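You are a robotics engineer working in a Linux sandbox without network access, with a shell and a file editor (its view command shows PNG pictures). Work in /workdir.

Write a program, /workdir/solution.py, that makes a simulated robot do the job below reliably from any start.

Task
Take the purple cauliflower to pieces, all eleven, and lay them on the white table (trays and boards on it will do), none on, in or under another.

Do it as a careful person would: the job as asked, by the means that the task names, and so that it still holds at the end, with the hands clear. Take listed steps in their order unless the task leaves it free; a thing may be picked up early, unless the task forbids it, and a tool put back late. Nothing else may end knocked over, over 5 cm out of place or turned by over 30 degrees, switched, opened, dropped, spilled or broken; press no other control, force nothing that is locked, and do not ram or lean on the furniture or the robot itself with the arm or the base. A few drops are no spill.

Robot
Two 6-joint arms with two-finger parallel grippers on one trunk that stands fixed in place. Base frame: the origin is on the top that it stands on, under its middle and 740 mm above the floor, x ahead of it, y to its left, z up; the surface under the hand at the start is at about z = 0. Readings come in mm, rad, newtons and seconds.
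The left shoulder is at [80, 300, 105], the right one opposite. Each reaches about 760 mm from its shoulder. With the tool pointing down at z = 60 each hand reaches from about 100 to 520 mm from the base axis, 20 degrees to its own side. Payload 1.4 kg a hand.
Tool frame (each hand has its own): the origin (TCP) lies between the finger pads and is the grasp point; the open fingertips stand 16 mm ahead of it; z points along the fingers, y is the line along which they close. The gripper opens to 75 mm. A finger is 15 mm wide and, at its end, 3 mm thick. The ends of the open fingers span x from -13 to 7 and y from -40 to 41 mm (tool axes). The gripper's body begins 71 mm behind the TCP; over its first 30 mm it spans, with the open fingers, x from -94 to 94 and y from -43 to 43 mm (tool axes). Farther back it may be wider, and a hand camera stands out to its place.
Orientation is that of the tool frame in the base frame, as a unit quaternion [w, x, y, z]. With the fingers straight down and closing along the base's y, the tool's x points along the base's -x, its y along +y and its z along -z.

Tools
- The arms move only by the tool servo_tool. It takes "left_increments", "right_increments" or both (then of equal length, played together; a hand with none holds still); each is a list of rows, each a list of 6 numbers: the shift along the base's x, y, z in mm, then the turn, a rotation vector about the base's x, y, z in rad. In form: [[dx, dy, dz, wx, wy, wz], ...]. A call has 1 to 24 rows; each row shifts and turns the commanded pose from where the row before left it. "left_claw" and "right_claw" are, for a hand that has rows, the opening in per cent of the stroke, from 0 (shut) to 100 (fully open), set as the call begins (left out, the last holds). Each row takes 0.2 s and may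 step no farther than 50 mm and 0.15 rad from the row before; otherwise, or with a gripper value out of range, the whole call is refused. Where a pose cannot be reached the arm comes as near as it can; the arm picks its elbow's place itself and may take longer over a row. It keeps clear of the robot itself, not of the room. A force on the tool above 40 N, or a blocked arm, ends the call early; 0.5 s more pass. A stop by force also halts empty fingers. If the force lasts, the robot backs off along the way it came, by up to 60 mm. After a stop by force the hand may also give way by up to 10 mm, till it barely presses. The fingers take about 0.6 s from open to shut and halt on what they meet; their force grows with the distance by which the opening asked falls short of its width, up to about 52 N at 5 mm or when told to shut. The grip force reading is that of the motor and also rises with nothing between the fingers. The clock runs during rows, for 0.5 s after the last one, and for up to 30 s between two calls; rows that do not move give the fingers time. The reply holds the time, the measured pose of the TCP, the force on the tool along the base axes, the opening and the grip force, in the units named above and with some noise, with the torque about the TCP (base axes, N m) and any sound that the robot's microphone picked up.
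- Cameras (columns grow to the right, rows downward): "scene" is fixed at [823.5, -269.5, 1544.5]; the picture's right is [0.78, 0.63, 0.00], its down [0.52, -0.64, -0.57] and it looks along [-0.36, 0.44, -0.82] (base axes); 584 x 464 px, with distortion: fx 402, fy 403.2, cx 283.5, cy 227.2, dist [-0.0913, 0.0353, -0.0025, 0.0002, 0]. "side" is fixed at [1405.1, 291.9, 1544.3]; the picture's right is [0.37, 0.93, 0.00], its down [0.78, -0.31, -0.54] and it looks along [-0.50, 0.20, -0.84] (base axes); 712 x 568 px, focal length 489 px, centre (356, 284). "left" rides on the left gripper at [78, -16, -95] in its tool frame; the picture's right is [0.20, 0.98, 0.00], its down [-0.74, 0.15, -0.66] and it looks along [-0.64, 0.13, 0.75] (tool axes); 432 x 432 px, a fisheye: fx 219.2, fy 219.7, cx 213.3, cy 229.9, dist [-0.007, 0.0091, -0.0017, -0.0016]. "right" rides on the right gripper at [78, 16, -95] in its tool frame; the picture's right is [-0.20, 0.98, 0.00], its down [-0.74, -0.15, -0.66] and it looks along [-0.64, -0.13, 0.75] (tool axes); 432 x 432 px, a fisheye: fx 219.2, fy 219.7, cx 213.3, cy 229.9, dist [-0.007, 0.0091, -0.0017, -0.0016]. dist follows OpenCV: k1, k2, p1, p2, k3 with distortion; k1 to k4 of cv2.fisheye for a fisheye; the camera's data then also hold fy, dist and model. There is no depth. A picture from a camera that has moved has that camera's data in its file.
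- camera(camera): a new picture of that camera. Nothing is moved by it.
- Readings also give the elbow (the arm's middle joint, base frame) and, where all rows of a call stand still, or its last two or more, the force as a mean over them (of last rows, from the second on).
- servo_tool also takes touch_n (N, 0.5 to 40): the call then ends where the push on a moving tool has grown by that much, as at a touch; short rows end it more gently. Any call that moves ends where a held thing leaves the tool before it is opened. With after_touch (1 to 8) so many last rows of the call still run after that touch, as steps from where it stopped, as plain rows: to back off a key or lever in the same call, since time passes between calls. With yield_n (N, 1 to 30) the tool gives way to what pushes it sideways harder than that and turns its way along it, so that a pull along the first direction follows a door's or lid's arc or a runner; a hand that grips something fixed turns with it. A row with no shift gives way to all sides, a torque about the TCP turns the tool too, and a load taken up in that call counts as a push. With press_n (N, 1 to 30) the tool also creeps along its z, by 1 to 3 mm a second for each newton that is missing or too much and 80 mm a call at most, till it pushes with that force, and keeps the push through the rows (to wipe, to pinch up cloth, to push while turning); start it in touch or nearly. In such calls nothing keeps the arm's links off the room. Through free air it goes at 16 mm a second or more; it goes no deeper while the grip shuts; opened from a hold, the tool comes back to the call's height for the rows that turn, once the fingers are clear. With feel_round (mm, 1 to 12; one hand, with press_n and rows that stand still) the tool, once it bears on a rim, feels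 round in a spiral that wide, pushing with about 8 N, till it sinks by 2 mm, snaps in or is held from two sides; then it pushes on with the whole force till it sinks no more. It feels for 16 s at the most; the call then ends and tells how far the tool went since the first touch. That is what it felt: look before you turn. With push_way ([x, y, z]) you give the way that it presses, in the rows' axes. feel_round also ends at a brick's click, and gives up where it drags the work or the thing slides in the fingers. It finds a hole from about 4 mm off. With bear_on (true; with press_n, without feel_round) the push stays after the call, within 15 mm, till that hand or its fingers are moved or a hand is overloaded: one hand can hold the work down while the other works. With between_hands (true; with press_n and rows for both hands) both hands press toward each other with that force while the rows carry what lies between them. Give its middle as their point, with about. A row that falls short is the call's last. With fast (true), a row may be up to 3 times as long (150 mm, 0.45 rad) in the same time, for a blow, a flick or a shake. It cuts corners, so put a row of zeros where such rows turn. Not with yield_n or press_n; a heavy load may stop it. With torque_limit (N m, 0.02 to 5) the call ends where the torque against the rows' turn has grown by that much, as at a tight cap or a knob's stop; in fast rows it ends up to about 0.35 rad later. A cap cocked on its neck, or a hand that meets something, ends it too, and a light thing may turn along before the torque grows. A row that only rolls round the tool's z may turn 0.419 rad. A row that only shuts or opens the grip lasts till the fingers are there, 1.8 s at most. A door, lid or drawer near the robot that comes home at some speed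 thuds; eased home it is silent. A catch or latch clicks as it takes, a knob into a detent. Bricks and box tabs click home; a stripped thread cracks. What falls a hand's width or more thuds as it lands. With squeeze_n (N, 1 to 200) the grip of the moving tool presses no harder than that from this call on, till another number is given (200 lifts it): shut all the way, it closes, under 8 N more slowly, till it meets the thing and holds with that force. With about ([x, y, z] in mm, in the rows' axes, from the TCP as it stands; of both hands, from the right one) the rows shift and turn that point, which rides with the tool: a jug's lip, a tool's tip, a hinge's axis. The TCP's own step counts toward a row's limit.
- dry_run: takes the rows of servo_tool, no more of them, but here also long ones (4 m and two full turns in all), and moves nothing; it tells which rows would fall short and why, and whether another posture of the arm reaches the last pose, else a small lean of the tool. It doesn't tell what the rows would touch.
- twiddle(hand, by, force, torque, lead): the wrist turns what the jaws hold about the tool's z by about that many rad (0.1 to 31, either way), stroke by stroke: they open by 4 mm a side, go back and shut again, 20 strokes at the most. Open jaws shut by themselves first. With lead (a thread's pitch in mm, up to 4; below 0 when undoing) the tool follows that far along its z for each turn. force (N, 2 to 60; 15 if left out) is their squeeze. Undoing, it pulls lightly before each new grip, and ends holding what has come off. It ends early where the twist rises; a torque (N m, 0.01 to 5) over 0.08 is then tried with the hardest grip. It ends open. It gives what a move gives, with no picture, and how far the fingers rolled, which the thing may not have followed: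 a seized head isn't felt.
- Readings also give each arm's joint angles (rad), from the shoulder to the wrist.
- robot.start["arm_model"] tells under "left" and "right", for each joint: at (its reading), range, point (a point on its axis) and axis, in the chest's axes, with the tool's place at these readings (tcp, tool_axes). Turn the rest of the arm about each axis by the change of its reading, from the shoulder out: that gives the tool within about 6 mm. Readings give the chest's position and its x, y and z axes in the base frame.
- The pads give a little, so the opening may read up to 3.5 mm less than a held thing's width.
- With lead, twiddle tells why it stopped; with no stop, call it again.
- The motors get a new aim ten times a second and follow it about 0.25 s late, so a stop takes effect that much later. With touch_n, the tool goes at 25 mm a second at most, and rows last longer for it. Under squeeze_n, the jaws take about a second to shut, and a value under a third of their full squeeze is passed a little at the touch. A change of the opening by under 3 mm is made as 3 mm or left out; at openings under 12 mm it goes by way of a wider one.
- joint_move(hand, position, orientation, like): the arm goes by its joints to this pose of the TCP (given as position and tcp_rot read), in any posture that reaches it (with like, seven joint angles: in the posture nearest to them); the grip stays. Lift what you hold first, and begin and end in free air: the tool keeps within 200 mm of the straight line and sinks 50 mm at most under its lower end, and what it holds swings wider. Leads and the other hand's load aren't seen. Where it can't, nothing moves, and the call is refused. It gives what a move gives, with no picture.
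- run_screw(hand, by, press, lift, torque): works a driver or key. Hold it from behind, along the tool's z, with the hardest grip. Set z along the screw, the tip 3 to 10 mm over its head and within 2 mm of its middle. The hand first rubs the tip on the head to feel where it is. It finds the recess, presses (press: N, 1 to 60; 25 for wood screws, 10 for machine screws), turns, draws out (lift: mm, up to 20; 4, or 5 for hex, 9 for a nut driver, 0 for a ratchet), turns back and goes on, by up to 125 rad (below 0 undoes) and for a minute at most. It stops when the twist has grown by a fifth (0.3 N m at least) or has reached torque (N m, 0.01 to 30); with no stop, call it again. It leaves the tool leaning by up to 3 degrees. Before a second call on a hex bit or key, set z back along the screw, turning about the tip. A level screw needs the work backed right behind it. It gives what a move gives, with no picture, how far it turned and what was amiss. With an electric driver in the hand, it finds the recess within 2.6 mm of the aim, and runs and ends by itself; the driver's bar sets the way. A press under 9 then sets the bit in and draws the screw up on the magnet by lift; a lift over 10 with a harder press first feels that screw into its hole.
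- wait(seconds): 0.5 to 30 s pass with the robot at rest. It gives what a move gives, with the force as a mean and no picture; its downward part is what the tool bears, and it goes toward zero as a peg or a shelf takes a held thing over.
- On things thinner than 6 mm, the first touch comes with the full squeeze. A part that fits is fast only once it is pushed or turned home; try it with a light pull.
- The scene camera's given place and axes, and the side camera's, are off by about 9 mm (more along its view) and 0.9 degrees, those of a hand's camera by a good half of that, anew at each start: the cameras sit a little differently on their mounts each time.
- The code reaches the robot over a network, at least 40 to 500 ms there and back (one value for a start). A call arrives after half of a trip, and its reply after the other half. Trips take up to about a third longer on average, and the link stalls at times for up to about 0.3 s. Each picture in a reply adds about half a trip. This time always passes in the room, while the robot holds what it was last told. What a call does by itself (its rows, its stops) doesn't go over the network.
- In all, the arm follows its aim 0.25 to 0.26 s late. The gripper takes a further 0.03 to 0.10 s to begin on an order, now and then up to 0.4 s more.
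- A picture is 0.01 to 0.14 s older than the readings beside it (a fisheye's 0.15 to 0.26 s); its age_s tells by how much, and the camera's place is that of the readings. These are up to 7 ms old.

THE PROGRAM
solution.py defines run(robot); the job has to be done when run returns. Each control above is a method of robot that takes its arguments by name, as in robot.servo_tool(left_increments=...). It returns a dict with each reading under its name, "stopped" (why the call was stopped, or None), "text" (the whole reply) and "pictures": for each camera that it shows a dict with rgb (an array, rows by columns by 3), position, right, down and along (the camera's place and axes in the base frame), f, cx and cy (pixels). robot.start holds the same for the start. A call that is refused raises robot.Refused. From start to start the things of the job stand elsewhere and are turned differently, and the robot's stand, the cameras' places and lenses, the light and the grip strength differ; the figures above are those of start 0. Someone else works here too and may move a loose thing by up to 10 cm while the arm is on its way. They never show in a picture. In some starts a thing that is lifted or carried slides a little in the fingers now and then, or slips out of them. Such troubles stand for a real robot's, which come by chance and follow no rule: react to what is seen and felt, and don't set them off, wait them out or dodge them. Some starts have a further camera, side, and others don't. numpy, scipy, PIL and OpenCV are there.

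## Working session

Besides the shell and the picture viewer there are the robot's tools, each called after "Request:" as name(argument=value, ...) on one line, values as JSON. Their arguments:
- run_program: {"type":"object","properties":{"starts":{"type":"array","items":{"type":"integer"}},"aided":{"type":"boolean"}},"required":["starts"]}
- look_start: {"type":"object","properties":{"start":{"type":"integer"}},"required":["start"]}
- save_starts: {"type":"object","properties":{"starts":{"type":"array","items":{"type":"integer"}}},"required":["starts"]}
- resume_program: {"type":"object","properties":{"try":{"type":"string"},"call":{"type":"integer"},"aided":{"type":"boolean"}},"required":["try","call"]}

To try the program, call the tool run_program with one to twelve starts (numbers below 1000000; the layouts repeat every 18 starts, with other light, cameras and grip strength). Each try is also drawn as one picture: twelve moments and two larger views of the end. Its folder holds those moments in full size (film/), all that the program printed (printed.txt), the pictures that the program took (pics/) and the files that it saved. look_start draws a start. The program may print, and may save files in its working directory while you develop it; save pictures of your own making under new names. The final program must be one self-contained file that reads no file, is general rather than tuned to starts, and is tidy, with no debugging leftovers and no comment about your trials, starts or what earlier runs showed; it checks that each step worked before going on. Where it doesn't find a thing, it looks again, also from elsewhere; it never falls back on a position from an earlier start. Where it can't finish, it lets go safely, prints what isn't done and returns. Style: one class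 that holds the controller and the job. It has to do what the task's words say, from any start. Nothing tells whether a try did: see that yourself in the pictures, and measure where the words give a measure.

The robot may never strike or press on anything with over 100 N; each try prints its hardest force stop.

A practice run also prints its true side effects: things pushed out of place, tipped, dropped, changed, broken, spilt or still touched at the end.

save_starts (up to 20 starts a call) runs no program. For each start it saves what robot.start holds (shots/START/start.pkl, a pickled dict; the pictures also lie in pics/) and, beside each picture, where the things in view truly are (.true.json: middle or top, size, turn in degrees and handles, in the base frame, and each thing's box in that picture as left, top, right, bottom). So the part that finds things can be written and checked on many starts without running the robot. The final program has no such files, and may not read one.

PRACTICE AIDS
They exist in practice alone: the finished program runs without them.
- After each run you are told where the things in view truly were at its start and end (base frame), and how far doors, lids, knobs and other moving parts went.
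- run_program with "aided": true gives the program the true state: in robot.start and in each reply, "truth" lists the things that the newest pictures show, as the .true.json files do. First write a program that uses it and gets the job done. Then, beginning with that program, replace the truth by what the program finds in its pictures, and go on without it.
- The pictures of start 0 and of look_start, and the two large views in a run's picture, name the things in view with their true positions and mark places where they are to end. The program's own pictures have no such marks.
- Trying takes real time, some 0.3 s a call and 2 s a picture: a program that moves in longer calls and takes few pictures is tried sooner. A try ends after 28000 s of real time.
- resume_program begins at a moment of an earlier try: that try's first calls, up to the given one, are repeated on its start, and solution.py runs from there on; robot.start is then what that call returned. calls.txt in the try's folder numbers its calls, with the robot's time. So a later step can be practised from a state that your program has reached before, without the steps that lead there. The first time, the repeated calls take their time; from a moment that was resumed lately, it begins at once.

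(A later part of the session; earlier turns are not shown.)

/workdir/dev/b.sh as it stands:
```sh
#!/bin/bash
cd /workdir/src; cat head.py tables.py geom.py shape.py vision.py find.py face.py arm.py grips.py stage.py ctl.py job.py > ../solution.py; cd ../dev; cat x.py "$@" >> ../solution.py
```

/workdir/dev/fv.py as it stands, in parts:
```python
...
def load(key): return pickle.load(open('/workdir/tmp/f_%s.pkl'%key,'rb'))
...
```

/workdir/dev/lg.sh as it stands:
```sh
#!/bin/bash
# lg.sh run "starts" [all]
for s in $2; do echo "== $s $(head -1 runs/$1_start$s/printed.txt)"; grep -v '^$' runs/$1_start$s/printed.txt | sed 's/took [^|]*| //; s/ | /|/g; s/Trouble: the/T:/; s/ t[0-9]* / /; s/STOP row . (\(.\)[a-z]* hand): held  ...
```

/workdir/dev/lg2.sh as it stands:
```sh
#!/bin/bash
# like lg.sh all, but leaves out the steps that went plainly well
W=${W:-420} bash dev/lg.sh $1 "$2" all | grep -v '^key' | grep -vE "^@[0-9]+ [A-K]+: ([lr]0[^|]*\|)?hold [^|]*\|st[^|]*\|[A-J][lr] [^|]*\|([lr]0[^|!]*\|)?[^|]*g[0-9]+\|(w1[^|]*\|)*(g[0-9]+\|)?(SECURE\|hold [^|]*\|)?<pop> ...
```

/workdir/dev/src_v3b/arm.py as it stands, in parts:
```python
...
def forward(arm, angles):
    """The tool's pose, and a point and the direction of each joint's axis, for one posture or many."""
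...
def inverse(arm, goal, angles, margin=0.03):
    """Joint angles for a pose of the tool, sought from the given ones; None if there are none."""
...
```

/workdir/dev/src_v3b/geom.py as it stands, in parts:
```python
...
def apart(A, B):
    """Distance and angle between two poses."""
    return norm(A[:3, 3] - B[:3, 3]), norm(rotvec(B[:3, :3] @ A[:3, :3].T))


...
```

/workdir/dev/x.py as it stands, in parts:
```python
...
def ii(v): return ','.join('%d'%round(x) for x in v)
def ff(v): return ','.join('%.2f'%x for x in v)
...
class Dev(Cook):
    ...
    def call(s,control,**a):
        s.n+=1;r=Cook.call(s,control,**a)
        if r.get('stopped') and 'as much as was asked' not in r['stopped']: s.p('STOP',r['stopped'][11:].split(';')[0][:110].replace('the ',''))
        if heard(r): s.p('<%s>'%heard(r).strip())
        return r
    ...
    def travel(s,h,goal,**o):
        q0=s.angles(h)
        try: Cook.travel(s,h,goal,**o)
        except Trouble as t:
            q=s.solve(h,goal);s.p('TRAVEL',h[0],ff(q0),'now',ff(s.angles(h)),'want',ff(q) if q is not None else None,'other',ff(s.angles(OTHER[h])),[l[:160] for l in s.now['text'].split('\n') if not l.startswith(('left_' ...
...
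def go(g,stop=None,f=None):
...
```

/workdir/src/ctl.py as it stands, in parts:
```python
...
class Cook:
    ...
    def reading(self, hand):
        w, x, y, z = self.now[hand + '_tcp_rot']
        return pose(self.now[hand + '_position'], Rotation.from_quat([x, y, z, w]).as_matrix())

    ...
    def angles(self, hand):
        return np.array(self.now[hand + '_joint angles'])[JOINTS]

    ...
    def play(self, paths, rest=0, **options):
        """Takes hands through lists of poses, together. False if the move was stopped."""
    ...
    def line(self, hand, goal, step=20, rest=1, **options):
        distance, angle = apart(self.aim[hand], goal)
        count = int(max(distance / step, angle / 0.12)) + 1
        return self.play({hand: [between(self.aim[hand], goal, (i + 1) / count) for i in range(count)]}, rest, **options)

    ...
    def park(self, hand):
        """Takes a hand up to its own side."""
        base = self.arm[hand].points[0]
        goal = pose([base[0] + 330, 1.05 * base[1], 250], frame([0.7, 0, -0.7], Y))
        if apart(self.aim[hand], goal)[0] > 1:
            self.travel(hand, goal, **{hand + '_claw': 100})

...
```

Request:
run_program(starts=[0,1,2])

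```text
start 0: the program crashed; ended at 36 s after 18 calls; force stops 0; side effects: none; picture: runs/139_start0/film.png
truly, at the start (base frame, mm): white table top [468.0, -45.0, 0.0], turned 0.0 degrees; purple cauliflower middle [436.0, 103.0, 31.0], turned 4.0 degrees; purple floret middle [498.0, 108.0, 30.0], turned 4.0 degrees; purple floret middle [487.0, 105.0, 55.0], turned 4.0 degrees; purple floret middle [488.0, 82.0, 33.0], turned 4.0 degrees; purple floret middle [461.0, 104.0, 71.0], turned 4.0 degrees; purple floret middle [467.0, 81.0, 56.0], turned 4.0 degrees; purple floret middle [464.0, 65.0, 32.0], turned 4.0 degrees; purple floret middle [435.0, 95.0, 67.0], turned 4.0 degrees; purple floret middle [438.0, 69.0, 38.0], turned 4.0 degrees; purple floret middle [417.0, 98.0, 55.0], turned 4.0 degrees; purple floret middle [419.0, 80.0, 35.0], turned 4.0 degrees; yellow parts board middle [458.0, 87.0, 6.0], turned -176.0 degrees
truly, at the end (base frame, mm): white table top [468.0, -45.0, 0.0], turned 0.0 degrees; purple cauliflower middle [436.0, 103.0, 31.0], turned 4.0 degrees; purple floret middle [498.0, 108.0, 30.0], turned 4.0 degrees; purple floret middle [487.0, 105.0, 55.0], turned 4.0 degrees; purple floret middle [488.0, 82.0, 33.0], turned 4.0 degrees; purple floret middle [461.0, 104.0, 71.0], turned 4.0 degrees; purple floret middle [467.0, 81.0, 56.0], turned 4.0 degrees; purple floret middle [464.0, 65.0, 32.0], turned 4.0 degrees; purple floret middle [435.0, 95.0, 67.0], turned 4.0 degrees; purple floret middle [438.0, 69.0, 38.0], turned 4.0 degrees; purple floret middle [417.0, 98.0, 55.0], turned 4.0 degrees; purple floret middle [419.0, 80.0, 35.0], turned 4.0 degrees; yellow parts board middle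 [458.0, 87.0, 6.0], turned -176.0 degrees
key g8235
[[-2.58, -1.54, 0.03, -1.54, 0.03, -2.06], [3.02, 2.06, 3.05, 1.54, 3.11, 2.06]]
left
  0 81/8 8/9 9/11 2/9 -4/2 -3/-4 -5/-8 -11/-7 -10/-7 -9/-10 -54/-5 0/-4 19/5 31/6 28/7
  1 80/14 9/15 10/15 0/16 0/7 -1/-3 0/-13 -6/-18 -8/-19 -13/-14 -49/-17 0/-18 2/10 25/16 29/15
  2 72/17 7/22 9/22 0/20 0/10 0/2 0/-9 -7/-10 -6/-16 -8/-17 -56/-10 0/-11 0/19 28/21 29/22
  3 52/14 7/11 21/2 0/5 -2/-6 0/-18 0/-24 -3/-34 -18/-25 -8/-30 -48/-32 -6/-21 -2/10 35/5 26/8
  4 61/13 9/13 9/17 0/13 0/4 0/-3 -2/-15 -5/-16 -14/-14 -6/-20 -54/-16 -1/-12 8/9 30/10 24/12
  5 78/16 12/15 9/18 0/17 0/5 -2/-2 -5/-9 -7/-9 -9/-12 -14/-9 -49/-9 0/-9 7/12 34/11 28/13
TRAVEL l 0.55,-0.02,2.40,-0.51,1.16,1.48 now 0.55,-0.02,2.40,-0.51,1.16,1.48 want None other -0.06,-0.23,1.68,0.93,1.53,-0.04 ["left joints allow a turn about the tool's z of: [3.491, -0.524]"] | Traceback (most recent call last):
  File "<frozen runpy>", line 203, in _run_module_as_main
  File "<frozen runpy>", line 88, in _run_code
  File "solution.py", line 1946, in run
    arm=g.arm[h];q=np.array(q);T=forward(arm,q)[0];T[2,3]=max(T[2,3],230);g.park(OTHER[h]);g.travel(h,T);q=inverse(arm,T,g.angles(h));rows=[]
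                                                                                           ~~~~~~~~^^^^^
  File "solution.py", line 1894, in travel
    try: Cook.travel(s,h,goal,**o)
         ~~~~~~~~~~~^^^^^^^^^^^^^^
  File "solution.py", line 1165, in travel
    raise Trouble('a pose is out of reach')
<run_path>.Trouble: a pose is out of reach

start 1: the program crashed; ended at 38 s after 18 calls; force stops 0; side effects: none; picture: runs/139_start1/film.png
truly, at the start (base frame, mm): white table top [345.0, -31.0, 0.0], turned 90.0 degrees; purple cauliflower middle [187.0, -32.0, 31.0], turned 87.0 degrees; purple floret middle [191.0, 30.0, 30.0], turned 87.0 degrees; purple floret middle [191.0, 19.0, 55.0], turned 87.0 degrees; purple floret middle [189.0, -7.0, 71.0], turned 87.0 degrees; purple floret middle [194.0, -34.0, 67.0], turned 87.0 degrees; purple floret middle [189.0, -52.0, 55.0], turned 87.0 degrees; purple floret middle [208.0, -52.0, 35.0], turned 87.0 degrees; crank knob middle [305.0, -250.0, -222.0], turned 90.0 degrees; yellow parts board middle [206.0, -12.0, 6.0], turned -93.0 degrees; grinding ring middle [310.0, 195.0, -231.0], turned -90.0 degrees; green hopper middle [395.0, -140.0, -220.0], turned -90.0 degrees; blue parts board middle [305.0, -165.0, -244.0], turned -90.0 degrees; bearing wheel middle [220.0, 195.0, -233.0], turned -90.0 degrees; blue parts board middle [305.0, 115.0, -231.0], turned -90.0 degrees; hopper lid middle [305.0, -85.0, -229.0], turned -90.0 degrees
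truly, at the end (base frame, mm): white table top [345.0, -31.0, 0.0], turned 90.0 degrees; purple cauliflower middle [187.0, -32.0, 31.0], turned 87.0 degrees; purple floret middle [191.0, 30.0, 30.0], turned 87.0 degrees; purple floret middle [191.0, 19.0, 55.0], turned 87.0 degrees; purple floret middle [189.0, -7.0, 71.0], turned 87.0 degrees; purple floret middle [194.0, -34.0, 67.0], turned 87.0 degrees; purple floret middle [189.0, -52.0, 55.0], turned 87.0 degrees; purple floret middle [208.0, -52.0, 35.0], turned 87.0 degrees; yellow parts board middle [206.0, -12.0, 6.0], turned -93.0 degrees; hopper lid middle [305.0, -85.0, -229.0], turned -90.0 degrees; green hopper middle [395.0, -140.0, -220.0], turned -90.0 degrees; catch drawer middle [235.0, 30.0, -222.0], turned -90.0 degrees; blue parts board middle [305.0, 115.0, -231.0], turned -90.0 degrees; blue parts board middle [305.0, -165.0, -244.0], turned -90.0 degrees; grinding ring middle [310.0, 195.0, -231.0], turned -90.0 degrees; crank knob middle [305.0, -250.0, -222.0], turned 90.0 degrees
key g8567
[[-2.58, -1.54, 0.03, -1.54, 0.03, -2.06], [3.02, 2.06, 3.05, 1.54, 3.11, 2.06]]
left
  0 82/7 9/8 10/6 0/6 -3/0 -4/-6 -6/-9 -11/-8 -12/-6 -9/-8 -47/-10 0/-10 16/5 28/7 29/6
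  1 79/14 9/13 12/13 0/14 0/4 0/-6 -2/-16 -7/-18 -10/-17 -14/-14 -51/-15 0/-14 2/15 28/17 33/14
  2 75/19 9/22 9/20 0/22 0/11 0/4 -2/-6 -2/-16 -7/-17 -10/-17 -48/-21 0/-20 2/8 18/19 29/21
  3 52/12 12/7 9/12 0/6 2/-2 0/-15 0/-25 -7/-25 -14/-25 -5/-27 -56/-20 0/-21 7/3 29/4 27/6
  4 59/11 9/12 10/9 2/9 -2/1 -2/-6 0/-17 -8/-19 -13/-16 -5/-22 -50/-21 0/-21 3/6 28/9 28/10
  5 78/11 9/13 9/14 0/13 0/2 0/-5 -5/-11 -11/-12 -12/-5 -9/-8 -49/-9 -2/-9 9/12 32/11 31/11
TRAVEL l 0.55,-0.02,2.40,-0.50,1.16,1.48 now 0.55,-0.02,2.40,-0.50,1.16,1.48 want None other -0.06,-0.24,1.68,0.93,1.54,-0.04 ["left joints allow a turn about the tool's z of: [3.491, -0.524]"] | Traceback (most recent call last):
  File "<frozen runpy>", line 203, in _run_module_as_main
  File "<frozen runpy>", line 88, in _run_code
  File "solution.py", line 1946, in run
    arm=g.arm[h];q=np.array(q);T=forward(arm,q)[0];T[2,3]=max(T[2,3],230);g.park(OTHER[h]);g.travel(h,T);q=inverse(arm,T,g.angles(h));rows=[]
                                                                                           ~~~~~~~~^^^^^
  File "solution.py", line 1894, in travel
    try: Cook.travel(s,h,goal,**o)
         ~~~~~~~~~~~^^^^^^^^^^^^^^
  File "solution.py", line 1165, in travel
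    raise Trouble('a pose is out of reach')
<run_path>.Trouble: a pose is out of reach

start 2: the program crashed; ended at 34 s after 18 calls; force stops 0; side effects: none; picture: runs/139_start2/film.png
truly, at the start (base frame, mm): white table top [345.0, -31.0, 0.0], turned 90.0 degrees; purple cauliflower middle [202.0, -36.0, 31.0], turned 114.0 degrees; purple floret middle [177.0, 21.0, 30.0], turned 114.0 degrees; purple floret middle [183.0, 11.0, 55.0], turned 114.0 degrees; purple floret middle [193.0, -13.0, 71.0], turned 114.0 degrees; purple floret middle [213.0, 0.0, 56.0], turned 114.0 degrees; purple floret middle [228.0, 3.0, 32.0], turned 114.0 degrees; purple floret middle [210.0, -35.0, 67.0], turned 114.0 degrees; purple floret middle [234.0, -23.0, 38.0], turned 114.0 degrees; purple floret middle [213.0, -52.0, 55.0], turned 114.0 degrees; purple floret middle [231.0, -44.0, 35.0], turned 114.0 degrees; yellow parts board middle [210.0, -9.0, 6.0], turned -66.0 degrees; crank knob middle [305.0, -250.0, -222.0], turned 90.0 degrees; grinding ring middle [310.0, 195.0, -231.0], turned -90.0 degrees; green hopper middle [395.0, -140.0, -220.0], turned -90.0 degrees; bearing wheel middle [220.0, 195.0, -233.0], turned -90.0 degrees
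truly, at the end (base frame, mm): white table top [345.0, -31.0, 0.0], turned 90.0 degrees; purple cauliflower middle [202.0, -36.0, 31.0], turned 114.0 degrees; purple floret middle [177.0, 21.0, 30.0], turned 114.0 degrees; purple floret middle [183.0, 11.0, 55.0], turned 114.0 degrees; purple floret middle [193.0, -13.0, 71.0], turned 114.0 degrees; purple floret middle [213.0, 0.0, 56.0], turned 114.0 degrees; purple floret middle [228.0, 3.0, 32.0], turned 114.0 degrees; purple floret middle [210.0, -35.0, 67.0], turned 114.0 degrees; purple floret middle [234.0, -23.0, 38.0], turned 114.0 degrees; purple floret middle [213.0, -52.0, 55.0], turned 114.0 degrees; purple floret middle [231.0, -44.0, 35.0], turned 114.0 degrees; yellow parts board middle [210.0, -9.0, 6.0], turned -66.0 degrees; hopper lid middle [305.0, -85.0, -229.0], turned -90.0 degrees; catch drawer middle [235.0, 30.0, -222.0], turned -90.0 degrees; green hopper middle [395.0, -140.0, -220.0], turned -90.0 degrees; blue parts board middle [305.0, 115.0, -231.0], turned -90.0 degrees
key g9568
[[-2.58, -1.54, 0.03, -1.54, 0.03, -2.06], [3.02, 2.06, 3.05, 1.54, 3.11, 2.06]]
left
  0 83/8 12/5 8/7 0/7 -3/1 -5/-4 -7/-6 -12/-4 -9/-5 -11/-4 -52/-4 0/-4 21/6 30/6 29/7
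  1 49/14 10/15 14/10 0/10 0/-1 0/-10 0/-20 -8/-21 -9/-23 -12/-20 -53/-17 0/-17 0/13 28/14 30/15
  2 77/17 10/17 12/13 0/15 0/4 0/-6 -3/-13 -7/-15 -10/-13 -11/-16 -49/-15 -2/-15 2/14 19/22 39/17
  3 47/15 10/13 4/22 2/16 1/8 0/-2 -1/-10 -2/-18 -11/-19 -10/-16 -44/-26 0/-27 4/4 28/8 19/15
  4 64/12 16/6 7/8 2/9 -2/1 -4/-8 -8/-7 -13/-6 -7/-7 -12/-6 -50/-7 0/-7 17/8 28/8 31/7
  5 84/9 7/13 16/8 0/7 0/-2 -7/-7 -7/-10 -5/-13 -13/-10 -8/-12 -55/-7 -1/-7 8/15 35/11 27/14
TRAVEL l 0.55,-0.02,2.41,-0.51,1.16,1.48 now 0.55,-0.02,2.41,-0.51,1.16,1.48 want None other -0.06,-0.24,1.69,0.93,1.54,-0.04 ["left joints allow a turn about the tool's z of: [3.491, -0.524]"] | Traceback (most recent call last):
  File "<frozen runpy>", line 203, in _run_module_as_main
  File "<frozen runpy>", line 88, in _run_code
  File "solution.py", line 1946, in run
    arm=g.arm[h];q=np.array(q);T=forward(arm,q)[0];T[2,3]=max(T[2,3],230);g.park(OTHER[h]);g.travel(h,T);q=inverse(arm,T,g.angles(h));rows=[]
                                                                                           ~~~~~~~~^^^^^
  File "solution.py", line 1894, in travel
    try: Cook.travel(s,h,goal,**o)
         ~~~~~~~~~~~^^^^^^^^^^^^^^
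  File "solution.py", line 1165, in travel
    raise Trouble('a pose is out of reach')
<run_path>.Trouble: a pose is out of reach
```

```bash
cd /workdir; W=560 bash dev/lg2.sh 137 "72 73 75 76 77"; W=400 bash dev/lg.sh 137 74 all; grep -n " [HJI]=" dev/src_v3/grips.py dev/src_v3b/grips.py
```

```text
== 72 key d5180
@8 ABCDEFGHIJK: TURN|Dl f7.1 s-1 c15|29,-40,76/26,-3,84 g35|l0.70 -7,10,-1 11° |yaw-105|
@27 ABCDEFGHIJK: TURN|Dr f1.8 s1 c93|29,-36,68/25,-1,76 g32|<pop>|r0.72 16,-16,3 11° |yaw-157|
@49 ABCDEFGHIJK: Dl f0.4 s-1 c1|20,-33,65/17,2,73 g33|w10 20,-31,54 g32|l0.65 -3,6,-28 3° |lay 385,251|
@80 ABCEFGHIJK: Gl f1.8 s1 c2|-11,-11,79/9,-11,84 g18|LEFTl|T: grip is too shallow
@103 ABCEFGHIJK: new 407,24|id l 407,24,30 True 0.81 434,5,12 yaw-170 up -0.01,0.02,1.00|
@108 ABCEFGHIJK: Gl f1.8 s1 c2|-12,-14,72/12,-14,78 g22|g19|l0.16 15,15,2 7° |
@130 ABCEFGHIJK: st1 297,5,112 up1.0|Kr f0.0 s-1|16,-17,-1/16,-17,40 g38|g37|HOLD 0.71 -3,2,5 0,-1,-1° g37.0|SECURE|hold 0.72 2,2,-1 -1,1,-1° g36.2|
@166 ABCEFGHIJK: INSPECT|hold 0.72 2,1,-1 -1,1,0° g36.2|st1 327,0,73 up0.9|0.69|
@273 ACEFHJK: hold 0.71 3,1,-3 3,10,-4° g35.8|st9 449,47,142 up0.2|Hl f2.1 s-1|-3,-45,1/-3,-45,54 g49|<pop>|g39|STOP row 16 (right hand): held thing left tool|<thud>|+F14 (10:11) wig g32,0|l0.63 7,3,0 8° |T: core slipped out of the fingers
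@303 ACEFHJK: st1 411,18,154 up0.0|Kr f0.0 s-1|r0.37!|T: head is not where it was
@313 ACEFHJK: st1 373,5,152 up-0.1|Kr f0.0 s-1|r0.67 -19,-18,-3 31° |T: head is not as it was
@322 ACEFHJK: st1 387,9,150 up-0.1|Kr f0.0 s-1|r0.43 -3,27,19 6° |r0.24!|r0.38!|T: fingers met nothing
@344 ACEFHJK: st1 371,5,147 up-0.1|Kr f0.0 s-1|r0.24!|r0.22!|T: fingers met nothing
@365 ACEFHJK: 
END @365 cpu80 ACEFHJK
== 73 key d5037
@59 ABCEFGHIJK: st1 367,-16,107 up1.0|Kl f0.0 s1|l0.66 2,-7,5 2° |T: fingers met nothing
@110 ABCEFGHIJK: INSPECT|hold 0.66 -1,-2,-3 -3,0,0° g36.4|TRAVEL l 0.43,0.59,2.35,-1.50,0.72,1.81 now 0.26,-0.28,2.35,0.70,0.98,0.80 want 0.46,0.07,2.45,-0.42,0.66,1.28 other -0.09,-0.23,1.67,0.92,1.47,-0.09 ["left joints allow a turn about the tool's z of: [3.142, -1.222]"]|T: arm did not arrive
@114 ABCEFGHIJK: INSPECT|hold 0.66 -2,-2,-4 -2,0,-1° g36.4|st1 239,8,87 up0.9|0.66|
@120 ABCEFGHIJK: hold 0.76 -2,-2,-3 -3,0,-1° g36.4|st6 258,32,207 up0.7|Gr f0.4 s1|-14,-19,66/12,-19,73 g24|g22|SECURE|HOLD 0.67 2,-2,-5 0,0,0° g37.1|hold 0.67 1,-2,0 0,0,1° g37.1|<pop>|+F19 (17:18) g21,37|lay 424,-238|
@205 ACEFHIJK: hold 0.76 2,-2,1 -4,7,1° g36.5|st10 206,44,205 up0.7|Ir f0.0 s1|-33,-20,24/-3,-19,39 g31|g24|LEFTr|+F21 (19:18) g0,36|T: floret slipped out of the fingers
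@237 ACEFHIJK: INSPECT|hold 0.63 3,-1,0 -4,9,0° g36.5|st1 249,5,96 up0.9|0.59|
@280 ACEFHJK: hold 0.66 3,0,-1 -10,8,0° g36.2|st7 475,46,274 up0.6|Hr f1.0 s-1|-5,-43,1/-5,-44,54 g50|<pop>|g39|<pop>|+F21 (19:24) g38,35|new 261,-212|lay 345,-135|
@317 ACEFJK: INSPECT|HOLD 0.52 4,2,-4 -19,12,2° g34.6|st1 451,1,70 up0.9|CENSUS ACEFK|0.52|
@325 ACEFK: HOLD 0.64 3,2,-3 -19,12,2° g34.6|st6 438,33,91 up0.4|Er f0.0 s1|4,-48,41/34,-25,48 g35|g30|SECURE|l0.74 -7,1,1 1° |hold 0.74 1,-3,-4 2,1,-1° g37.6|<pop>|+F21 (19:20) g30,37|new 397,-115|lay 460,-51|
@486 K: new 402,7|lay 399,230|
END @494 cpu92 K
== 75 key d4308
@66 ABCEFGHIJK: st1 377,-27,108 up1.0|Kl f0.0 s1|18,-17,-2/17,-17,39 g38|g37|hold 0.75 0,-3,-3 -1,-2,1° g36.8|<pop>|
@91 ABCEFGHIJK: hold 0.75 0,-2,-3 -3,1,1° g36.4|st5 421,37,207 up0.3|Gr f0.0 s1|-16,-17,59/11,-17,66 g25|g21|<pop, thud>|+F23 (21:19) g19,36|lay 460,-254|
@132 ABCEFHIJK: INSPECT|l0.49 -6,-3,0 10° |HOLD 0.49 -3,-2,-4 -4,-9,-2° g36.1|st1 349,6,79 up0.9|CENSUS ABCEFHJK|0.63|
@169 ACEFHJK: hold 0.85 -3,-1,-4 -4,-10,-3° g36.1|st8 504,-51,209 up0.5|Hr f1.0 s-1|-10,-42,0/-10,-42,52 g49|<pop>|g38|<pop, thud>|+F21 (19:22) g33,36|new 667,-149|lay 584,-251|
@207 ACEFJK: INSPECT|HOLD 0.47 -2,0,-5 -6,-8,-2° g35.9|st1 511,0,89 up1.0|CENSUS ACEFK|0.71|
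@215 ACEFK: hold 0.72 -2,-1,-4 -6,-7,-2° g35.9|st6 216,42,225 up0.8|Er f0.4 s1|5,-48,40/34,-27,47 g33|g30|SECURE|HOLD 0.57 5,-2,-4 0,2,0° g36.0|hold 0.49 -2,0,1 -3,-1,-2° g35.2|<pop>|+F14 (8:7) g30,35|lay 456,-150|
@376 K: lay 491,242|
END @385 cpu62 K
== 76 key d6001
@62 ABCEFGHIJK: st1 375,-12,108 up1.0|Kl f0.0 s1|T: fingers met nothing
@112 ABCEFGHIJK: INSPECT|hold 0.79 0,-3,1 0,1,0° g36.5|st1 306,3,88 up0.9|0.70|
@229 ACEFHJK: hold 0.52 0,-1,3 -1,10,-3° g35.0|st9 418,41,281 up0.9|Hr f1.0 s-1|-7,-43,0/-7,-43,52 g49|<pop>|g39|<pop>|+F21 (19:22) g38,34|lay 537,-112|
@266 ACEFJK: INSPECT|l0.52 0,5,5 13° |HOLD 0.52 -1,2,4 -13,11,4° g34.2|st1 300,-1,88 up1.0|CENSUS ACEFK|0.51|
@435 K: lay 316,249|
END @444 cpu72 K
== 77 key d5995
@8 ABCDEFGHIJK: TURN|Dl f0.4 s1 c0|24,-36,70/21,-1,77 g34|<pop>|yaw108|
@31 ABCDEFGHIJK: Dl f0.4 s1 c1|20,-33,69/17,0,77 g31|w10 12,-26,64 g31|l0.55 -15,7,-36 1° |lay 474,259|
@81 ABCEFGHIJK: r0.50 -1,-7,-3 3° |st1 372,-23,102 up1.0|Kl f0.0 s1|17,-15,-1/17,-15,39 g38|g37|hold 0.63 0,-2,-2 -1,-1,0° g37.0|<pop>|
@106 ABCEFGHIJK: hold 0.57 0,-1,0 -3,4,0° g37.0|st5 447,41,114 up0.4|Gr f0.0 s1|-13,-21,58/16,-22,66 g27|g23|+F10 (8:1) wig g23,37|lay 458,-253|
@172 ACEFHIJK: hold 0.75 -2,-2,-2 -3,-5,-1° g36.7|st9 373,24,159 up0.5|Ir f0.0 s1|-34,-22,18/0,-22,34 g35|g23|LEFTr|+F21 (19:17) g0,36|T: floret slipped out of the fingers
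@205 ACEFHIJK: INSPECT|hold 0.57 -4,0,-1 -2,-3,-6° g36.1|st1 323,2,83 up0.8|0.62|
@210 ACEFHIJK: hold 0.64 -3,-1,-1 -5,-4,-4° g36.1|st10 222,9,213 up0.8|Ir f0.0 s1|-31,-18,22/-1,-18,37 g30|g24|LEFTr|+F23 (21:17) g0,36|T: floret slipped out of the fingers
@243 ACEFHIJK: INSPECT|hold 0.53 -2,0,0 -2,2,-6° g36.1|st1 284,-3,92 up0.9|0.58|
@328 ACEFJK: hold 0.54 6,1,-6 -12,6,2° g35.3|st6 488,14,211 up0.5|Jr f0.0 s-1|CENSUS HACEFK|T: head is not as it was
@339 HACEFK: INSPECT|HOLD 0.43 7,0,-7 -11,6,2° g35.3|st1 420,3,80 up1.0|0.56|
@416 ACFK: HOLD 0.75 4,3,-6 -19,5,4° g34.4|st10 282,32,205 up0.7|Fr f3.5 s-1|16,-47,1/16,-47,35 g31|g29|SECURE|hold 0.62 -1,-1,3 -1,0,1° g36.7|<pop>|+F19 (17:17) g29,36|lay 536,-45|
@538 K: lay 353,234|
END @547 cpu91 K
== 74 key d5131
key d5131
@0 ABCDEFGHIJK: new 195,5|id l 195,5,30 True 0.67 195,-30,13 yaw114 up 0.01,0.01,1.00|r0.69 24,17,3 6° |cal 4,0,-1,-2,2,0 -2,1,0,4,2,0 mount 3:-9,5,7 2:0,1,2|
@8 ABCDEFGHIJK: Dl f0.4 s1 c0|24,-35,70/21,1,78 g34|w10 22,-28,63 g34|<pop>|w12 11,-20,60 g34|l0.51 -10,14,-32 6° |lay 338,99|
@38 ABCEFGHIJK: Gr f0.4 s-1 c1|-14,-15,67/12,-15,73 g23|g21|r0.43 5,0,-3 4° |
@60 ABCEFGHIJK: r0.52 -1,-6,-2 3° |st1 375,-16,105 up1.0|Kl f0.0 s1|17,-16,-2/17,-16,39 g38|g36|hold 0.64 1,-2,0 0,0,0° g36.0|
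@84 ABCEFGHIJK: hold 0.63 1,-2,0 -1,0,0° g36.0|st5 444,66,126 up0.4|Gr f0.0 s1|-14,-17,65/14,-18,72 g25|g21|<pop>|+F21 (19:17) g21,35|lay 459,-253|
@122 ABCEFHIJK: hold 0.62 -1,-2,0 -1,-2,-1° g34.6|st6 361,57,103 up0.3|Br f0.0 s-1|70,-16,37/48,-18,61 g30|w12 65,-15,30 g30|<pop>|w12 50,0,25 g30|g27|+F10 (8:8) wig g27,35|lay 356,-230|
@155 ACEFHIJK: hold 0.67 0,-2,-1 -3,-4,-2° g34.6|st10 407,19,167 up0.5|Ir f0.0 s1|-32,-21,17/1,-20,33 g35|g24|<pop>|+F23 (21:18) g21,34|lay 428,-141|
@190 ACEFHJK: hold 0.67 -1,-1,-1 -3,-6,-3° g34.3|st10 282,23,237 up0.4|Hr f1.0 s1|-1,-43,0/-1,-44,53 g50|<pop>|g39|<pop, thud>|+F10 (8:7) wig g38,34|lay 572,-249|
@223 ACEFJK: INSPECT|HOLD 0.49 2,-1,-2 -6,-2,-2° g34.3|st1 379,3,77 up1.0|CENSUS ACEFK|0.66|
@231 ACEFK: hold 0.56 1,-1,-1 -4,-2,-4° g34.3|st7 311,32,214 up0.7|Er f0.0 s1|5,-45,39/35,-22,47 g35|g30|SECURE|HOLD 0.58 -1,-1,1 -3,0,0° g34.3|HOLD 0.60 0,-2,-3 -4,1,0° g33.8|<pop>|+F14 (8:6) g30,34|lay 276,-152|
@285 ACFK: hold 0.56 -1,-2,-2 -3,0,-1° g33.8|st10 266,36,262 up0.5|Fr f1.8 s1|22,-46,4/22,-46,38 g31|g29|BLOCKEDr|pull False F19 (17:19) g30,34|T: floret does not come off
@318 ACFK: INSPECT|l0.48 -7,-7,-2 14° |HOLD 0.48 -6,-5,-8 -2,-13,5° g33.6|st1 388,4,81 up0.9|0.57|
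@324 ACFK: l0.55 6,8,4 15° |hold 0.55 0,-1,-4 -4,1,-2° g33.6|st11 250,43,266 up0.5|Fr f1.8 s1|26,-47,5/26,-47,39 g31|g29|BLOCKEDr|pull False F19 (17:18) g29,33|T: floret does not come off
@357 ACFK: INSPECT|HOLD 0.44 0,0,-3 -8,1,-2° g33.4|st1 362,5,87 up1.0|0.62|
@362 ACFK: hold 0.54 1,-1,-3 -5,1,-2° g33.4|st12 303,50,242 up0.5|Fr f1.8 s1|r0.41!|T: head is not where it was
@375 ACFK: INSPECT|HOLD 0.47 0,1,-3 -11,2,-1° g33.1|st1 381,3,89 up1.0|0.68|
@382 ACFK: hold 0.58 0,0,-3 -10,2,-2° g33.1|st11 277,20,257 up0.9|Fr f3.5 s-1|r0.38!|18,-46,4/18,-46,38 g30|g29|<pop>|+F23 (21:18) g29,33|new 529,-226|lay 544,-128|
@418 ACK: hold 0.48 -1,1,-2 -13,2,-1° g32.9|st7 465,5,125 up0.1|Cr f0.4 s1|r0.41!|38,-38,1/38,-38,39 g35|g31|<pop>|+F21 (19:18) g31,33|lay 407,-22|
@453 AK: HOLD 0.53 -2,2,-2 -13,1,-1° g32.6|st5 327,25,119 up0.3|Ar f0.0 s1|56,-12,1/56,-12,32 g28|g26|SECURE|hold 0.76 3,-2,2 1,1,-2° g34.8|<pop>|+F23 (21:17) g24,34|new 357,-122|lay 276,-45|
@498 K: INSPECT|HOLD 0.74 5,-1,0 -1,1,-5° g33.6|st1 318,10,98 up0.9|0.00|
@505 K: 
@506 K: lay 399,220|
END @514 cpu85 K
dev/src_v3/grips.py:12:    I=([-36, -21, 19], [0.42, 0.25, -0.88], [0.9, 0.03, 0.43], 42, 5, 19),
dev/src_v3/grips.py:13:    J=([-23, -34, -10], [0.8, 0.6, 0], Z, 62, 0, 25),
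dev/src_v3/grips.py:14:    H=([-7, -43, -9], [0.6, 0.8, 0], Z, 68, 0, 25),
dev/src_v3b/grips.py:12:    I=([-36, -21, 19], [0.42, 0.25, -0.88], [0.9, 0.03, 0.43], 42, 5, 19),
dev/src_v3b/grips.py:17:    H=([3, -45.5, -10], [-0.1, 1, 0], Z, 68, 0, 25),
dev/src_v3b/grips.py:18:    J=([-14.5, -36.5, -10], [0.47, 0.88, 0], Z, 64, 0, 25))
```

```bash
cd /workdir; cat > dev/t42.py <<'E'
import pickle,glob,sys,numpy as np,re
for run in sys.argv[1:]:
  for d in sorted(glob.glob('runs/%s_start*'%run)):
    k=open(d+'/printed.txt').readline().split()[1];o=[]
    for f in sorted(glob.glob('dev/st/%s_*.pkl'%k),key=lambda f:int(f.split('_')[-1][:-4])):
        s=pickle.load(open(f,'rb'))
        if s['held']=='K':
            h=s['carrier'];o.append('%.0f/%.1f'%(s['now'][h+'_gripper_force'],s['now'][h+'_finger_gap']))
    print(d[-2:],' '.join(o[:12]))
E
python3 dev/t42.py 137 136 134
```

```text
66 52/36.8 52/36.8 50/36.5 50/36.5 50/36.3 49/35.9 48/35.9 45/35.3 45/35.3 44/35.3 45/35.3 44/35.3
67 48/36.6 49/36.3 47/36.3 47/36.0 47/36.0 46/36.0 46/36.0 44/33.2 44/33.2
68 52/37.1 52/36.8 50/36.4 48/36.0 46/35.7 55/35.3 55/35.3 54/36.8 52/36.4 51/36.4 50/36.0 50/36.0
69 52/37.0 50/36.6 48/36.3 47/36.3 47/36.3
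70 53/37.2 52/36.9 50/36.6 50/36.6 49/36.6 48/36.6 48/36.3
71 45/37.2 43/37.0 43/36.8 43/36.5 41/36.1 41/36.1 44/35.3 43/35.1 46/34.2 40/37.0 41/36.8
72 51/36.2 51/36.2 49/36.0 48/35.8 48/35.8
73 51/36.4 51/36.4 51/36.4 52/36.9 51/36.5 50/36.5 50/36.5 48/36.2 52/34.6 51/34.6 48/36.9 47/36.7
74 46/36.0 50/34.6 50/34.6 48/34.3 48/34.3 48/34.3 52/33.8 51/33.6 50/33.6 49/33.4 49/33.4 48/33.1
75 50/36.4 49/36.1 49/36.1 49/36.1 48/35.9 48/35.9 50/35.2 49/35.1 48/34.8 47/34.6 46/34.6
76 42/36.5 41/36.1 43/35.3 42/35.0 40/35.0 44/34.2 44/33.8 41/35.0 40/34.6 45/34.2 44/33.8 43/33.8
77 43/37.0 42/36.7 42/36.7 46/36.1 45/36.1 45/36.1 45/36.1 48/36.7 41/35.3 41/35.3 41/35.3 46/35.3
54 50/37.0 49/36.8 48/36.5 48/36.5 48/37.8 46/37.5 46/37.5 45/37.2 44/37.0 44/37.0 43/37.0 44/37.0
55 53/37.2 50/36.5 49/36.5 48/36.1 47/36.1 45/35.7 45/35.7 48/35.7 48/35.7 48/35.7 48/35.7 53/34.8
56 50/36.3 48/36.3 48/35.9 47/35.9 48/35.9 46/35.5 46/35.5 45/35.5 45/35.5 53/34.8 54/34.8 50/34.4
57 51/36.2 50/36.0 50/36.0 49/35.8 47/35.5 47/35.5 46/35.3 46/35.3 48/36.0 48/36.0 48/35.8 48/35.8
58 46/37.7 39/36.6 47/36.6 46/36.3 44/37.0 42/36.6 42/36.6 47/36.3 47/36.3 41/34.0 42/34.0 47/35.5
59 44/36.9 42/36.6 42/36.6 41/36.3 41/36.3 43/36.6 44/36.6 42/36.3 41/36.3 41/36.3 45/36.0 46/35.7
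60 49/37.1 48/36.7 48/36.7 45/36.3 45/36.3 44/35.9 45/35.9 42/36.7 44/36.3 43/35.9 43/35.9 42/35.9
61 52/36.7 51/36.4 50/36.1 49/36.1 49/36.1 48/36.1 48/35.8 48/35.8 47/35.8 49/36.7 47/36.4 48/36.4
62 50/35.8 48/35.6 48/35.5 48/35.4 48/35.4 51/35.5 50/35.4 50/35.3 50/35.2 50/35.2 53/34.9 51/34.6
63 49/36.3 48/35.9 47/35.9 45/35.5 44/35.5 44/35.3 46/35.7 43/35.1 43/35.1 43/35.1 47/35.1 44/34.8
64 48/36.9 47/36.9 47/36.5 45/36.5 43/37.2 41/36.9 48/35.7 45/35.3 44/35.3 44/35.0 43/35.0 44/33.8
65 49/36.7 47/36.4 47/36.1 45/36.1 50/37.5 46/36.7 49/35.8 45/35.0 44/35.0 44/35.0 43/34.7 53/34.7
42 45/36.2 43/35.6 43/35.8 43/35.6 42/35.5 41/35.5 46/35.6 44/35.3 42/34.9 42/34.9 42/34.9 42/34.9
43 51/37.2 44/36.0 44/36.0 44/36.0 44/36.0 44/36.0 44/36.0 44/36.0 44/36.0 44/36.0 44/36.0 44/35.9
44 50/37.4 52/37.5 48/36.7 47/36.7 46/36.5 46/36.4 45/36.3 53/35.8 53/35.8 53/35.8 53/35.8 53/35.7
45 52/36.8 49/36.5 48/36.2 48/36.2 47/36.0 46/35.8 46/35.8 46/35.7 46/35.5 45/35.5 45/35.5
46 48/37.2 46/36.7 44/36.3 42/36.0 43/35.8 42/35.8 41/35.8 50/35.4 50/35.3 48/36.7 47/36.5 44/36.0
47 51/36.5 47/35.8 49/34.0 49/34.0 49/34.0 48/34.0 48/34.0 49/34.0 48/34.0 48/34.0 54/34.5 54/36.8
48 52/36.7 51/36.7 51/36.7 51/36.4 50/36.4 50/36.4 53/36.0 46/35.0 49/36.4 47/36.0 45/37.1 54/36.4
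49 52/37.6 42/36.0 42/36.0 42/36.0 41/35.6 46/35.6 45/35.6 45/35.6 46/35.6 45/35.6 44/35.3 44/35.0
50 48/35.8 46/35.3 52/34.4 52/34.4 50/34.2 50/33.9 49/33.9 51/33.9 49/33.6 48/33.0 48/33.0 48/33.0
51 48/35.4 48/35.4 47/35.4 46/35.1 47/35.4 47/35.4 48/36.0 45/35.7 45/35.4 45/35.4
52 49/36.8 48/36.6 45/36.0 45/36.0 44/36.0 44/35.9 44/35.9 45/35.9 44/35.9 53/35.4 51/35.1 50/35.1
53 46/36.5 44/36.5 43/36.1 43/36.1 43/36.1 42/36.1 42/36.1 42/36.1 42/35.7 42/35.7 41/35.7 41/35.7
```

```bash
cd /workdir; sed -n 62,97p src/find.py; cat > dev/f4.py <<'E'
TAG='d'
def run(robot):
    g=Dev(robot,'d5037_110');VERB[0]=1;call=g.call;play=g.play
    def c(control,**a):
        r=call(control,**a)
        if control=='servo_tool': print('  ->',ff(g.angles('left')),ii(g.reading('left')[:3,3]),[l[:250] for l in r['text'].split('\n') if not l.startswith(('left_','right_','chest','time','left joints','right joints'))])
        return r
    def p(paths,*a,**k):
        if 'left' in paths:
            q=g.angles('left');print('PLAY',len(paths['left']))
            for i,T in enumerate(paths['left']):
                q2=inverse(g.arm['left'],T,q,-.5);q=q if q2 is None else q2
                if i%3==0: print('   ',i,ff(q),ii(T[:3,3]),'wrist',ii(forward(g.arm['left'],q)[1][4]))
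        return play(paths,*a,**k)
    g.call=c;g.play=p
    print('told',ii(g.told['left'][:3,3]),'read',ii(g.reading('left')[:3,3]),apart(g.told['left'],g.reading('left')))
    go(g,f=g.inspect)
E
bash dev/b.sh f4.py
```

```text
    was, now = rays(view, [drawn.mean(0), near[0].mean(0)])
    scale = np.clip(np.sqrt(len(drawn) / len(near[0])), 0.7, 1.4)
    return pose(scale * rot(np.cross(was, now)) @ middle - middle) @ T


def recount(view, starts, B, parts, loose, slack):
    """Like track, from some starts, for a head that may have other florets than was thought. Also returns its parts.

    Of the florets that it was thought to have, a number were heard to come loose."""
    middle, thought = np.array([15, -25, 25]), len(parts)
    pixel = norm(apply(starts[0], middle)) / view.focal[0]
    near = np.max([render(view, T, FLORETS)[0] for T in starts], 0)
    near = (ndimage.maximum_filter(near, int(24 / pixel)) > 0) & (view.fingers == 0)

    def fit(parts):
        fits = []
        for start in starts:
            T, board, score = track(view, start, B, parts, slack)
            drawn = render(view, T, parts)[0]
            wrong = ndimage.binary_opening((drawn != view.mask) & near, iterations=round(1.3 / pixel)).sum() * pixel ** 2
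            off = np.array([norm(apply(T, middle) - apply(start, middle)), apart(T, start)[1]]) / slack
            unheard = max(thought - len(parts) - loose, len(parts) - thought, 0)
            fits.append(SimpleNamespace(found=(T, board, score, parts), drawn=drawn, cost=wrong + 40 * off @ off + 200 * unheard - 200 * score))
        return min(fits, key=lambda fit: fit.cost)

    best = fit(parts)
    for _ in range(4):
        T, _, _, parts = best.found
        rivals = []
        for changed in (parts.replace(name, '') if name in parts else name + parts for name in FLORETS):
            differs = (render(view, T, changed)[0] != best.drawn) & near
            if (differs & (best.drawn != view.mask)).sum() > max(0.3 * differs.sum(), 60 / pixel ** 2):
                rivals.append(fit(changed))
        rival = min(rivals, key=lambda fit: fit.cost, default=best)
        if rival.cost > best.cost - 60:
            break
```

Request:
resume_program(try="137_start73", call=110)

```text
start 73: the program ran to its end; ended at 255 s after 4 calls; force stops 0; side effects: cf core is still touched; picture: runs/140_start73/film.png
truly, at the start (base frame, mm): white table top [345.0, -31.0, 0.0], turned 90.0 degrees; purple cauliflower middle [187.0, -32.0, 31.0], turned 87.0 degrees; purple floret middle [191.0, 30.0, 30.0], turned 87.0 degrees; purple floret middle [191.0, 19.0, 55.0], turned 87.0 degrees; purple floret middle [214.0, 17.0, 33.0], turned 87.0 degrees; purple floret middle [189.0, -7.0, 71.0], turned 87.0 degrees; purple floret middle [213.0, -5.0, 56.0], turned 87.0 degrees; purple floret middle [228.0, -10.0, 32.0], turned 87.0 degrees; purple floret middle [194.0, -34.0, 67.0], turned 87.0 degrees; purple floret middle [221.0, -35.0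, 38.0], turned 87.0 degrees; purple floret middle [189.0, -52.0, 55.0], turned 87.0 degrees; purple floret middle [208.0, -52.0, 35.0], turned 87.0 degrees; yellow parts board middle [206.0, -12.0, 6.0], turned -93.0 degrees
truly, at the end (base frame, mm): white table top [345.0, -31.0, 0.0], turned 90.0 degrees; purple cauliflower middle [250.0, 109.0, 79.0], turned 9.0 degrees; purple floret middle [309.0, 120.0, 61.0], turned 9.0 degrees; purple floret middle [305.0, 98.0, 78.0], turned 9.0 degrees; purple floret middle [295.0, 99.0, 48.0], turned 9.0 degrees; purple floret middle [276.0, 172.0, 14.0], turned 150.0 degrees; purple floret middle [282.0, 79.0, 68.0], turned 9.0 degrees; purple floret middle [269.0, 86.0, 43.0], turned 9.0 degrees; purple floret middle [258.0, 77.0, 96.0], turned 9.0 degrees; purple floret middle [247.0, 81.0, 58.0], turned 9.0 degrees; purple floret middle [238.0, 87.0, 96.0], turned 9.0 degrees; purple floret middle [230.0, 89.0, 70.0], turned 9.0 degrees; yellow parts board middle [206.0, -12.0, 6.0], turned -93.0 degrees
```

```bash
cd /workdir; grep -v '^$' runs/140_start73/printed.txt | cut -c1-400
```

```text
key d5037r
told 430,-132,155 read 383,-14,130 (np.float64(128.53274257212973), np.float64(0.5961511280544547))
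INSPECT | hold 0.66 -1,-2,-3 -3,0,0° g36.4 |   -> 0.43,0.59,2.35,-1.50,0.72,1.81 383,-15,130 []
  -> 0.43,0.59,2.35,-1.50,0.72,1.81 383,-15,130 []
PLAY 19
    0 0.42,0.54,2.34,-1.48,0.73,1.80 402,-23,131 wrist 384,150,154
    3 0.41,0.43,2.34,-1.37,0.73,1.75 404,-16,154 wrist 385,156,181
    6 0.41,0.35,2.37,-1.17,0.71,1.66 394,-17,148 wrist 383,155,190
    9 0.42,0.26,2.39,-0.98,0.70,1.57 380,-14,142 wrist 377,154,198
    12 0.43,0.18,2.41,-0.78,0.69,1.48 362,-9,135 wrist 370,155,204
    15 0.43,0.09,2.43,-0.58,0.68,1.38 340,-2,129 wrist 360,157,209
    18 0.45,0.08,2.45,-0.47,0.69,1.31 322,0,107 wrist 353,153,197
  -> 0.26,-0.27,2.35,0.66,0.99,0.84 265,125,102 []
TRAVEL l 0.43,0.59,2.35,-1.50,0.72,1.81 now 0.26,-0.27,2.35,0.66,0.99,0.84 want 0.45,0.08,2.45,-0.47,0.69,1.31 other -0.09,-0.23,1.68,0.92,1.46,-0.09 ["left joints allow a turn about the tool's z of: [3.142, -1.222]"] | 
CRASH ('%.2f'%SC[0]);s.shot(OTHER[s.carrier],'insp%d'%s.n)
                                   ~~~~~~~~~~~~^^^
  File "solution.py", line 1703, in inspect
    lookout = self.present(lookouts(self.nominal[free]))
  File "solution.py", line 1899, in present
    r=Cook.present(s,*a);T=s.head[s.carrier];s.p('st%.0f'%SC[2],ii(T[:3,3]),'up%.1f'%T[2,2]);return r
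  File "solution.py", line 1586, in present
    self.travel(carrier, goal)
    ~~~~~~~~~~~^^^^^^^^^^^^^^^
  File "solution.py", line 1894, in travel
    try: Cook.travel(s,h,goal,**o)
         ~~~~~~~~~~~^^^^^^^^^^^^^^
  File "solution.py", line 1195, in travel
    raise Trouble('the arm did not arrive')
<run_path>.Trouble: the arm did not arrive
END @114 t254 cpu2 ABCEFGHIJK
```

```bash
cd /workdir; cat > dev/f4.py <<'E'
TAG='g'
def run(robot):
    g=Dev(robot);h='left'
    def show(t): print(t,ff(g.angles(h)),'told-read',ii(g.told[h][:3,3]-g.reading(h)[:3,3]),'%.2f'%apart(g.told[h],g.reading(h))[1],[l[:300] for l in g.now['text'].split('\n') if not l.startswith(('left_','right_','chest','time','left joints','right joints'))],[k for k in g.now if not k.startswith(('left_','right_'))][:12]*(t=='0'))
    arm=g.arm[h];q=np.array([0.43,0.3,2.0,-1.35,0.9,1.5]);g.park('right');g.travel(h,forward(arm,q)[0]);show('0')
    for d in (-0.1,-0.05,-0.03,-0.03,-0.03,-0.05,-0.1,0.1,0.1,0.2):
        q=q+d*np.eye(6)[3];g.line(h,forward(arm,q)[0],6);show('%.2f'%q[3])
    print('\n'*2500)
E
bash dev/b.sh f4.py
```

```text
(no output)
```

Request:
run_program(starts=[0], aided=true)

```text
start 0: the program ran to its end; ended at 26 s after 13 calls; force stops 0; side effects: none; picture: runs/141_start0/film.png
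truly, at the start (base frame, mm): white table top [468.0, -45.0, 0.0], turned 0.0 degrees; purple cauliflower middle [436.0, 103.0, 31.0], turned 4.0 degrees; purple floret middle [498.0, 108.0, 30.0], turned 4.0 degrees; purple floret middle [487.0, 105.0, 55.0], turned 4.0 degrees; purple floret middle [488.0, 82.0, 33.0], turned 4.0 degrees; purple floret middle [461.0, 104.0, 71.0], turned 4.0 degrees; purple floret middle [467.0, 81.0, 56.0], turned 4.0 degrees; purple floret middle [464.0, 65.0, 32.0], turned 4.0 degrees; purple floret middle [435.0, 95.0, 67.0], turned 4.0 degrees; purple floret middle [438.0, 69.0, 38.0], turned 4.0 degrees; purple floret middle [417.0, 98.0, 55.0], turned 4.0 degrees; purple floret middle [419.0, 80.0, 35.0], turned 4.0 degrees; yellow parts board middle [458.0, 87.0, 6.0], turned -176.0 degrees
truly, at the end (base frame, mm): white table top [468.0, -45.0, 0.0], turned 0.0 degrees; purple cauliflower middle [436.0, 103.0, 31.0], turned 4.0 degrees; purple floret middle [498.0, 108.0, 30.0], turned 4.0 degrees; purple floret middle [487.0, 105.0, 55.0], turned 4.0 degrees; purple floret middle [488.0, 82.0, 33.0], turned 4.0 degrees; purple floret middle [461.0, 104.0, 71.0], turned 4.0 degrees; purple floret middle [467.0, 81.0, 56.0], turned 4.0 degrees; purple floret middle [464.0, 65.0, 32.0], turned 4.0 degrees; purple floret middle [435.0, 95.0, 67.0], turned 4.0 degrees; purple floret middle [438.0, 69.0, 38.0], turned 4.0 degrees; purple floret middle [417.0, 98.0, 55.0], turned 4.0 degrees; purple floret middle [419.0, 80.0, 35.0], turned 4.0 degrees; yellow parts board middle [458.0, 87.0, 6.0], turned -176.0 degrees; window handle middle [156.0, -479.0, 587.0], turned to 0.0 degrees (shut 0.0, open 90.0)
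truly, parts that move: window handle turns from 0 (shut) to 90 (open) degrees: 0 at the start, 0 to 0 on the way, 0 at the end
```

```bash
cd /workdir; grep -v '^$' runs/141_start0/printed.txt | cut -c1-600
```

```text
key g8235
0 0.43,0.28,1.98,-1.33,0.91,1.49 told-read -2,-2,-10 0.02 [] ['stopped', 'text', 'time', 'chest position', 'chest axes', 'truth', 'pictures', 'arm_model', "right joints allow a turn about the tool's z of", "left joints allow a turn about the tool's z of"]
-1.45 0.43,0.28,1.98,-1.43,0.91,1.49 told-read -1,-2,-10 0.02 [] []
-1.50 0.43,0.29,1.99,-1.48,0.91,1.49 told-read -2,-2,-9 0.02 [] []
-1.53 0.43,0.29,1.99,-1.51,0.91,1.49 told-read -2,-2,-9 0.02 [] []
-1.56 0.43,0.29,1.99,-1.51,0.91,1.49 told-read -3,1,-6 0.02 [] []
-1.59 0.43,0.29,1.99,-1.51,0.91,1.49 told-read -7,2,-2 0.04 ['left hand out of reach, approached as far as the arm can: row 1 (row 1: joint 4 at its end (1 is at the shoulder); short by 5.0 mm and 0.035 rad)'] []
-1.64 0.43,0.29,1.99,-1.51,0.91,1.49 told-read -13,5,3 0.09 ['left hand out of reach, approached as far as the arm can: row 2 (row 2: joint 4 at its end (1 is at the shoulder); short by 4.0 mm and 0.035 rad)'] []
-1.74 0.43,0.27,1.99,-1.51,0.91,1.47 told-read -23,11,9 0.17 [] []
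-1.64 0.44,0.27,1.99,-1.44,0.91,1.47 told-read -17,10,9 0.14 [] []
-1.54 0.44,0.27,1.99,-1.34,0.91,1.47 told-read -15,9,11 0.14 [] []
-1.34 0.44,0.27,1.96,-1.10,0.91,1.47 told-read -13,9,9 0.15 [] []
```

```bash
cd /workdir; ls runs/137_start70/film runs/137_start70/pics | tail -30 | tr '\n' ' '; python3 - <<'E'
import cv2,glob,numpy as np
fs=sorted(glob.glob('/workdir/runs/137_start70/pics/*t.png'))[-4:]
print(fs)
cv2.imwrite('/workdir/tmp/v.png',np.hstack([cv2.imread(f) for f in fs]))
E
```

```text
385_left.json 385_left.png 387_left.json 387_left.png 390_right.json 390_right.png 392_right.json 392_right.png 395_left.json 395_left.png 398_left.json 398_left.png 400_left.json 400_left.png 404_right.json 404_right.png 406_right.json 406_right.png 409_left.json 409_left.png 412_left.json 412_left.png 414_left.json 414_left.png 418_right.json 418_right.png 420_right.json 420_right.png 423_left.json 423_left.png ['/workdir/runs/137_start70/pics/414_left.png', '/workdir/runs/137_start70/pics/418_right.png', '/workdir/runs/137_start70/pics/420_right.png', '/workdir/runs/137_start70/pics/423_left.png']
```

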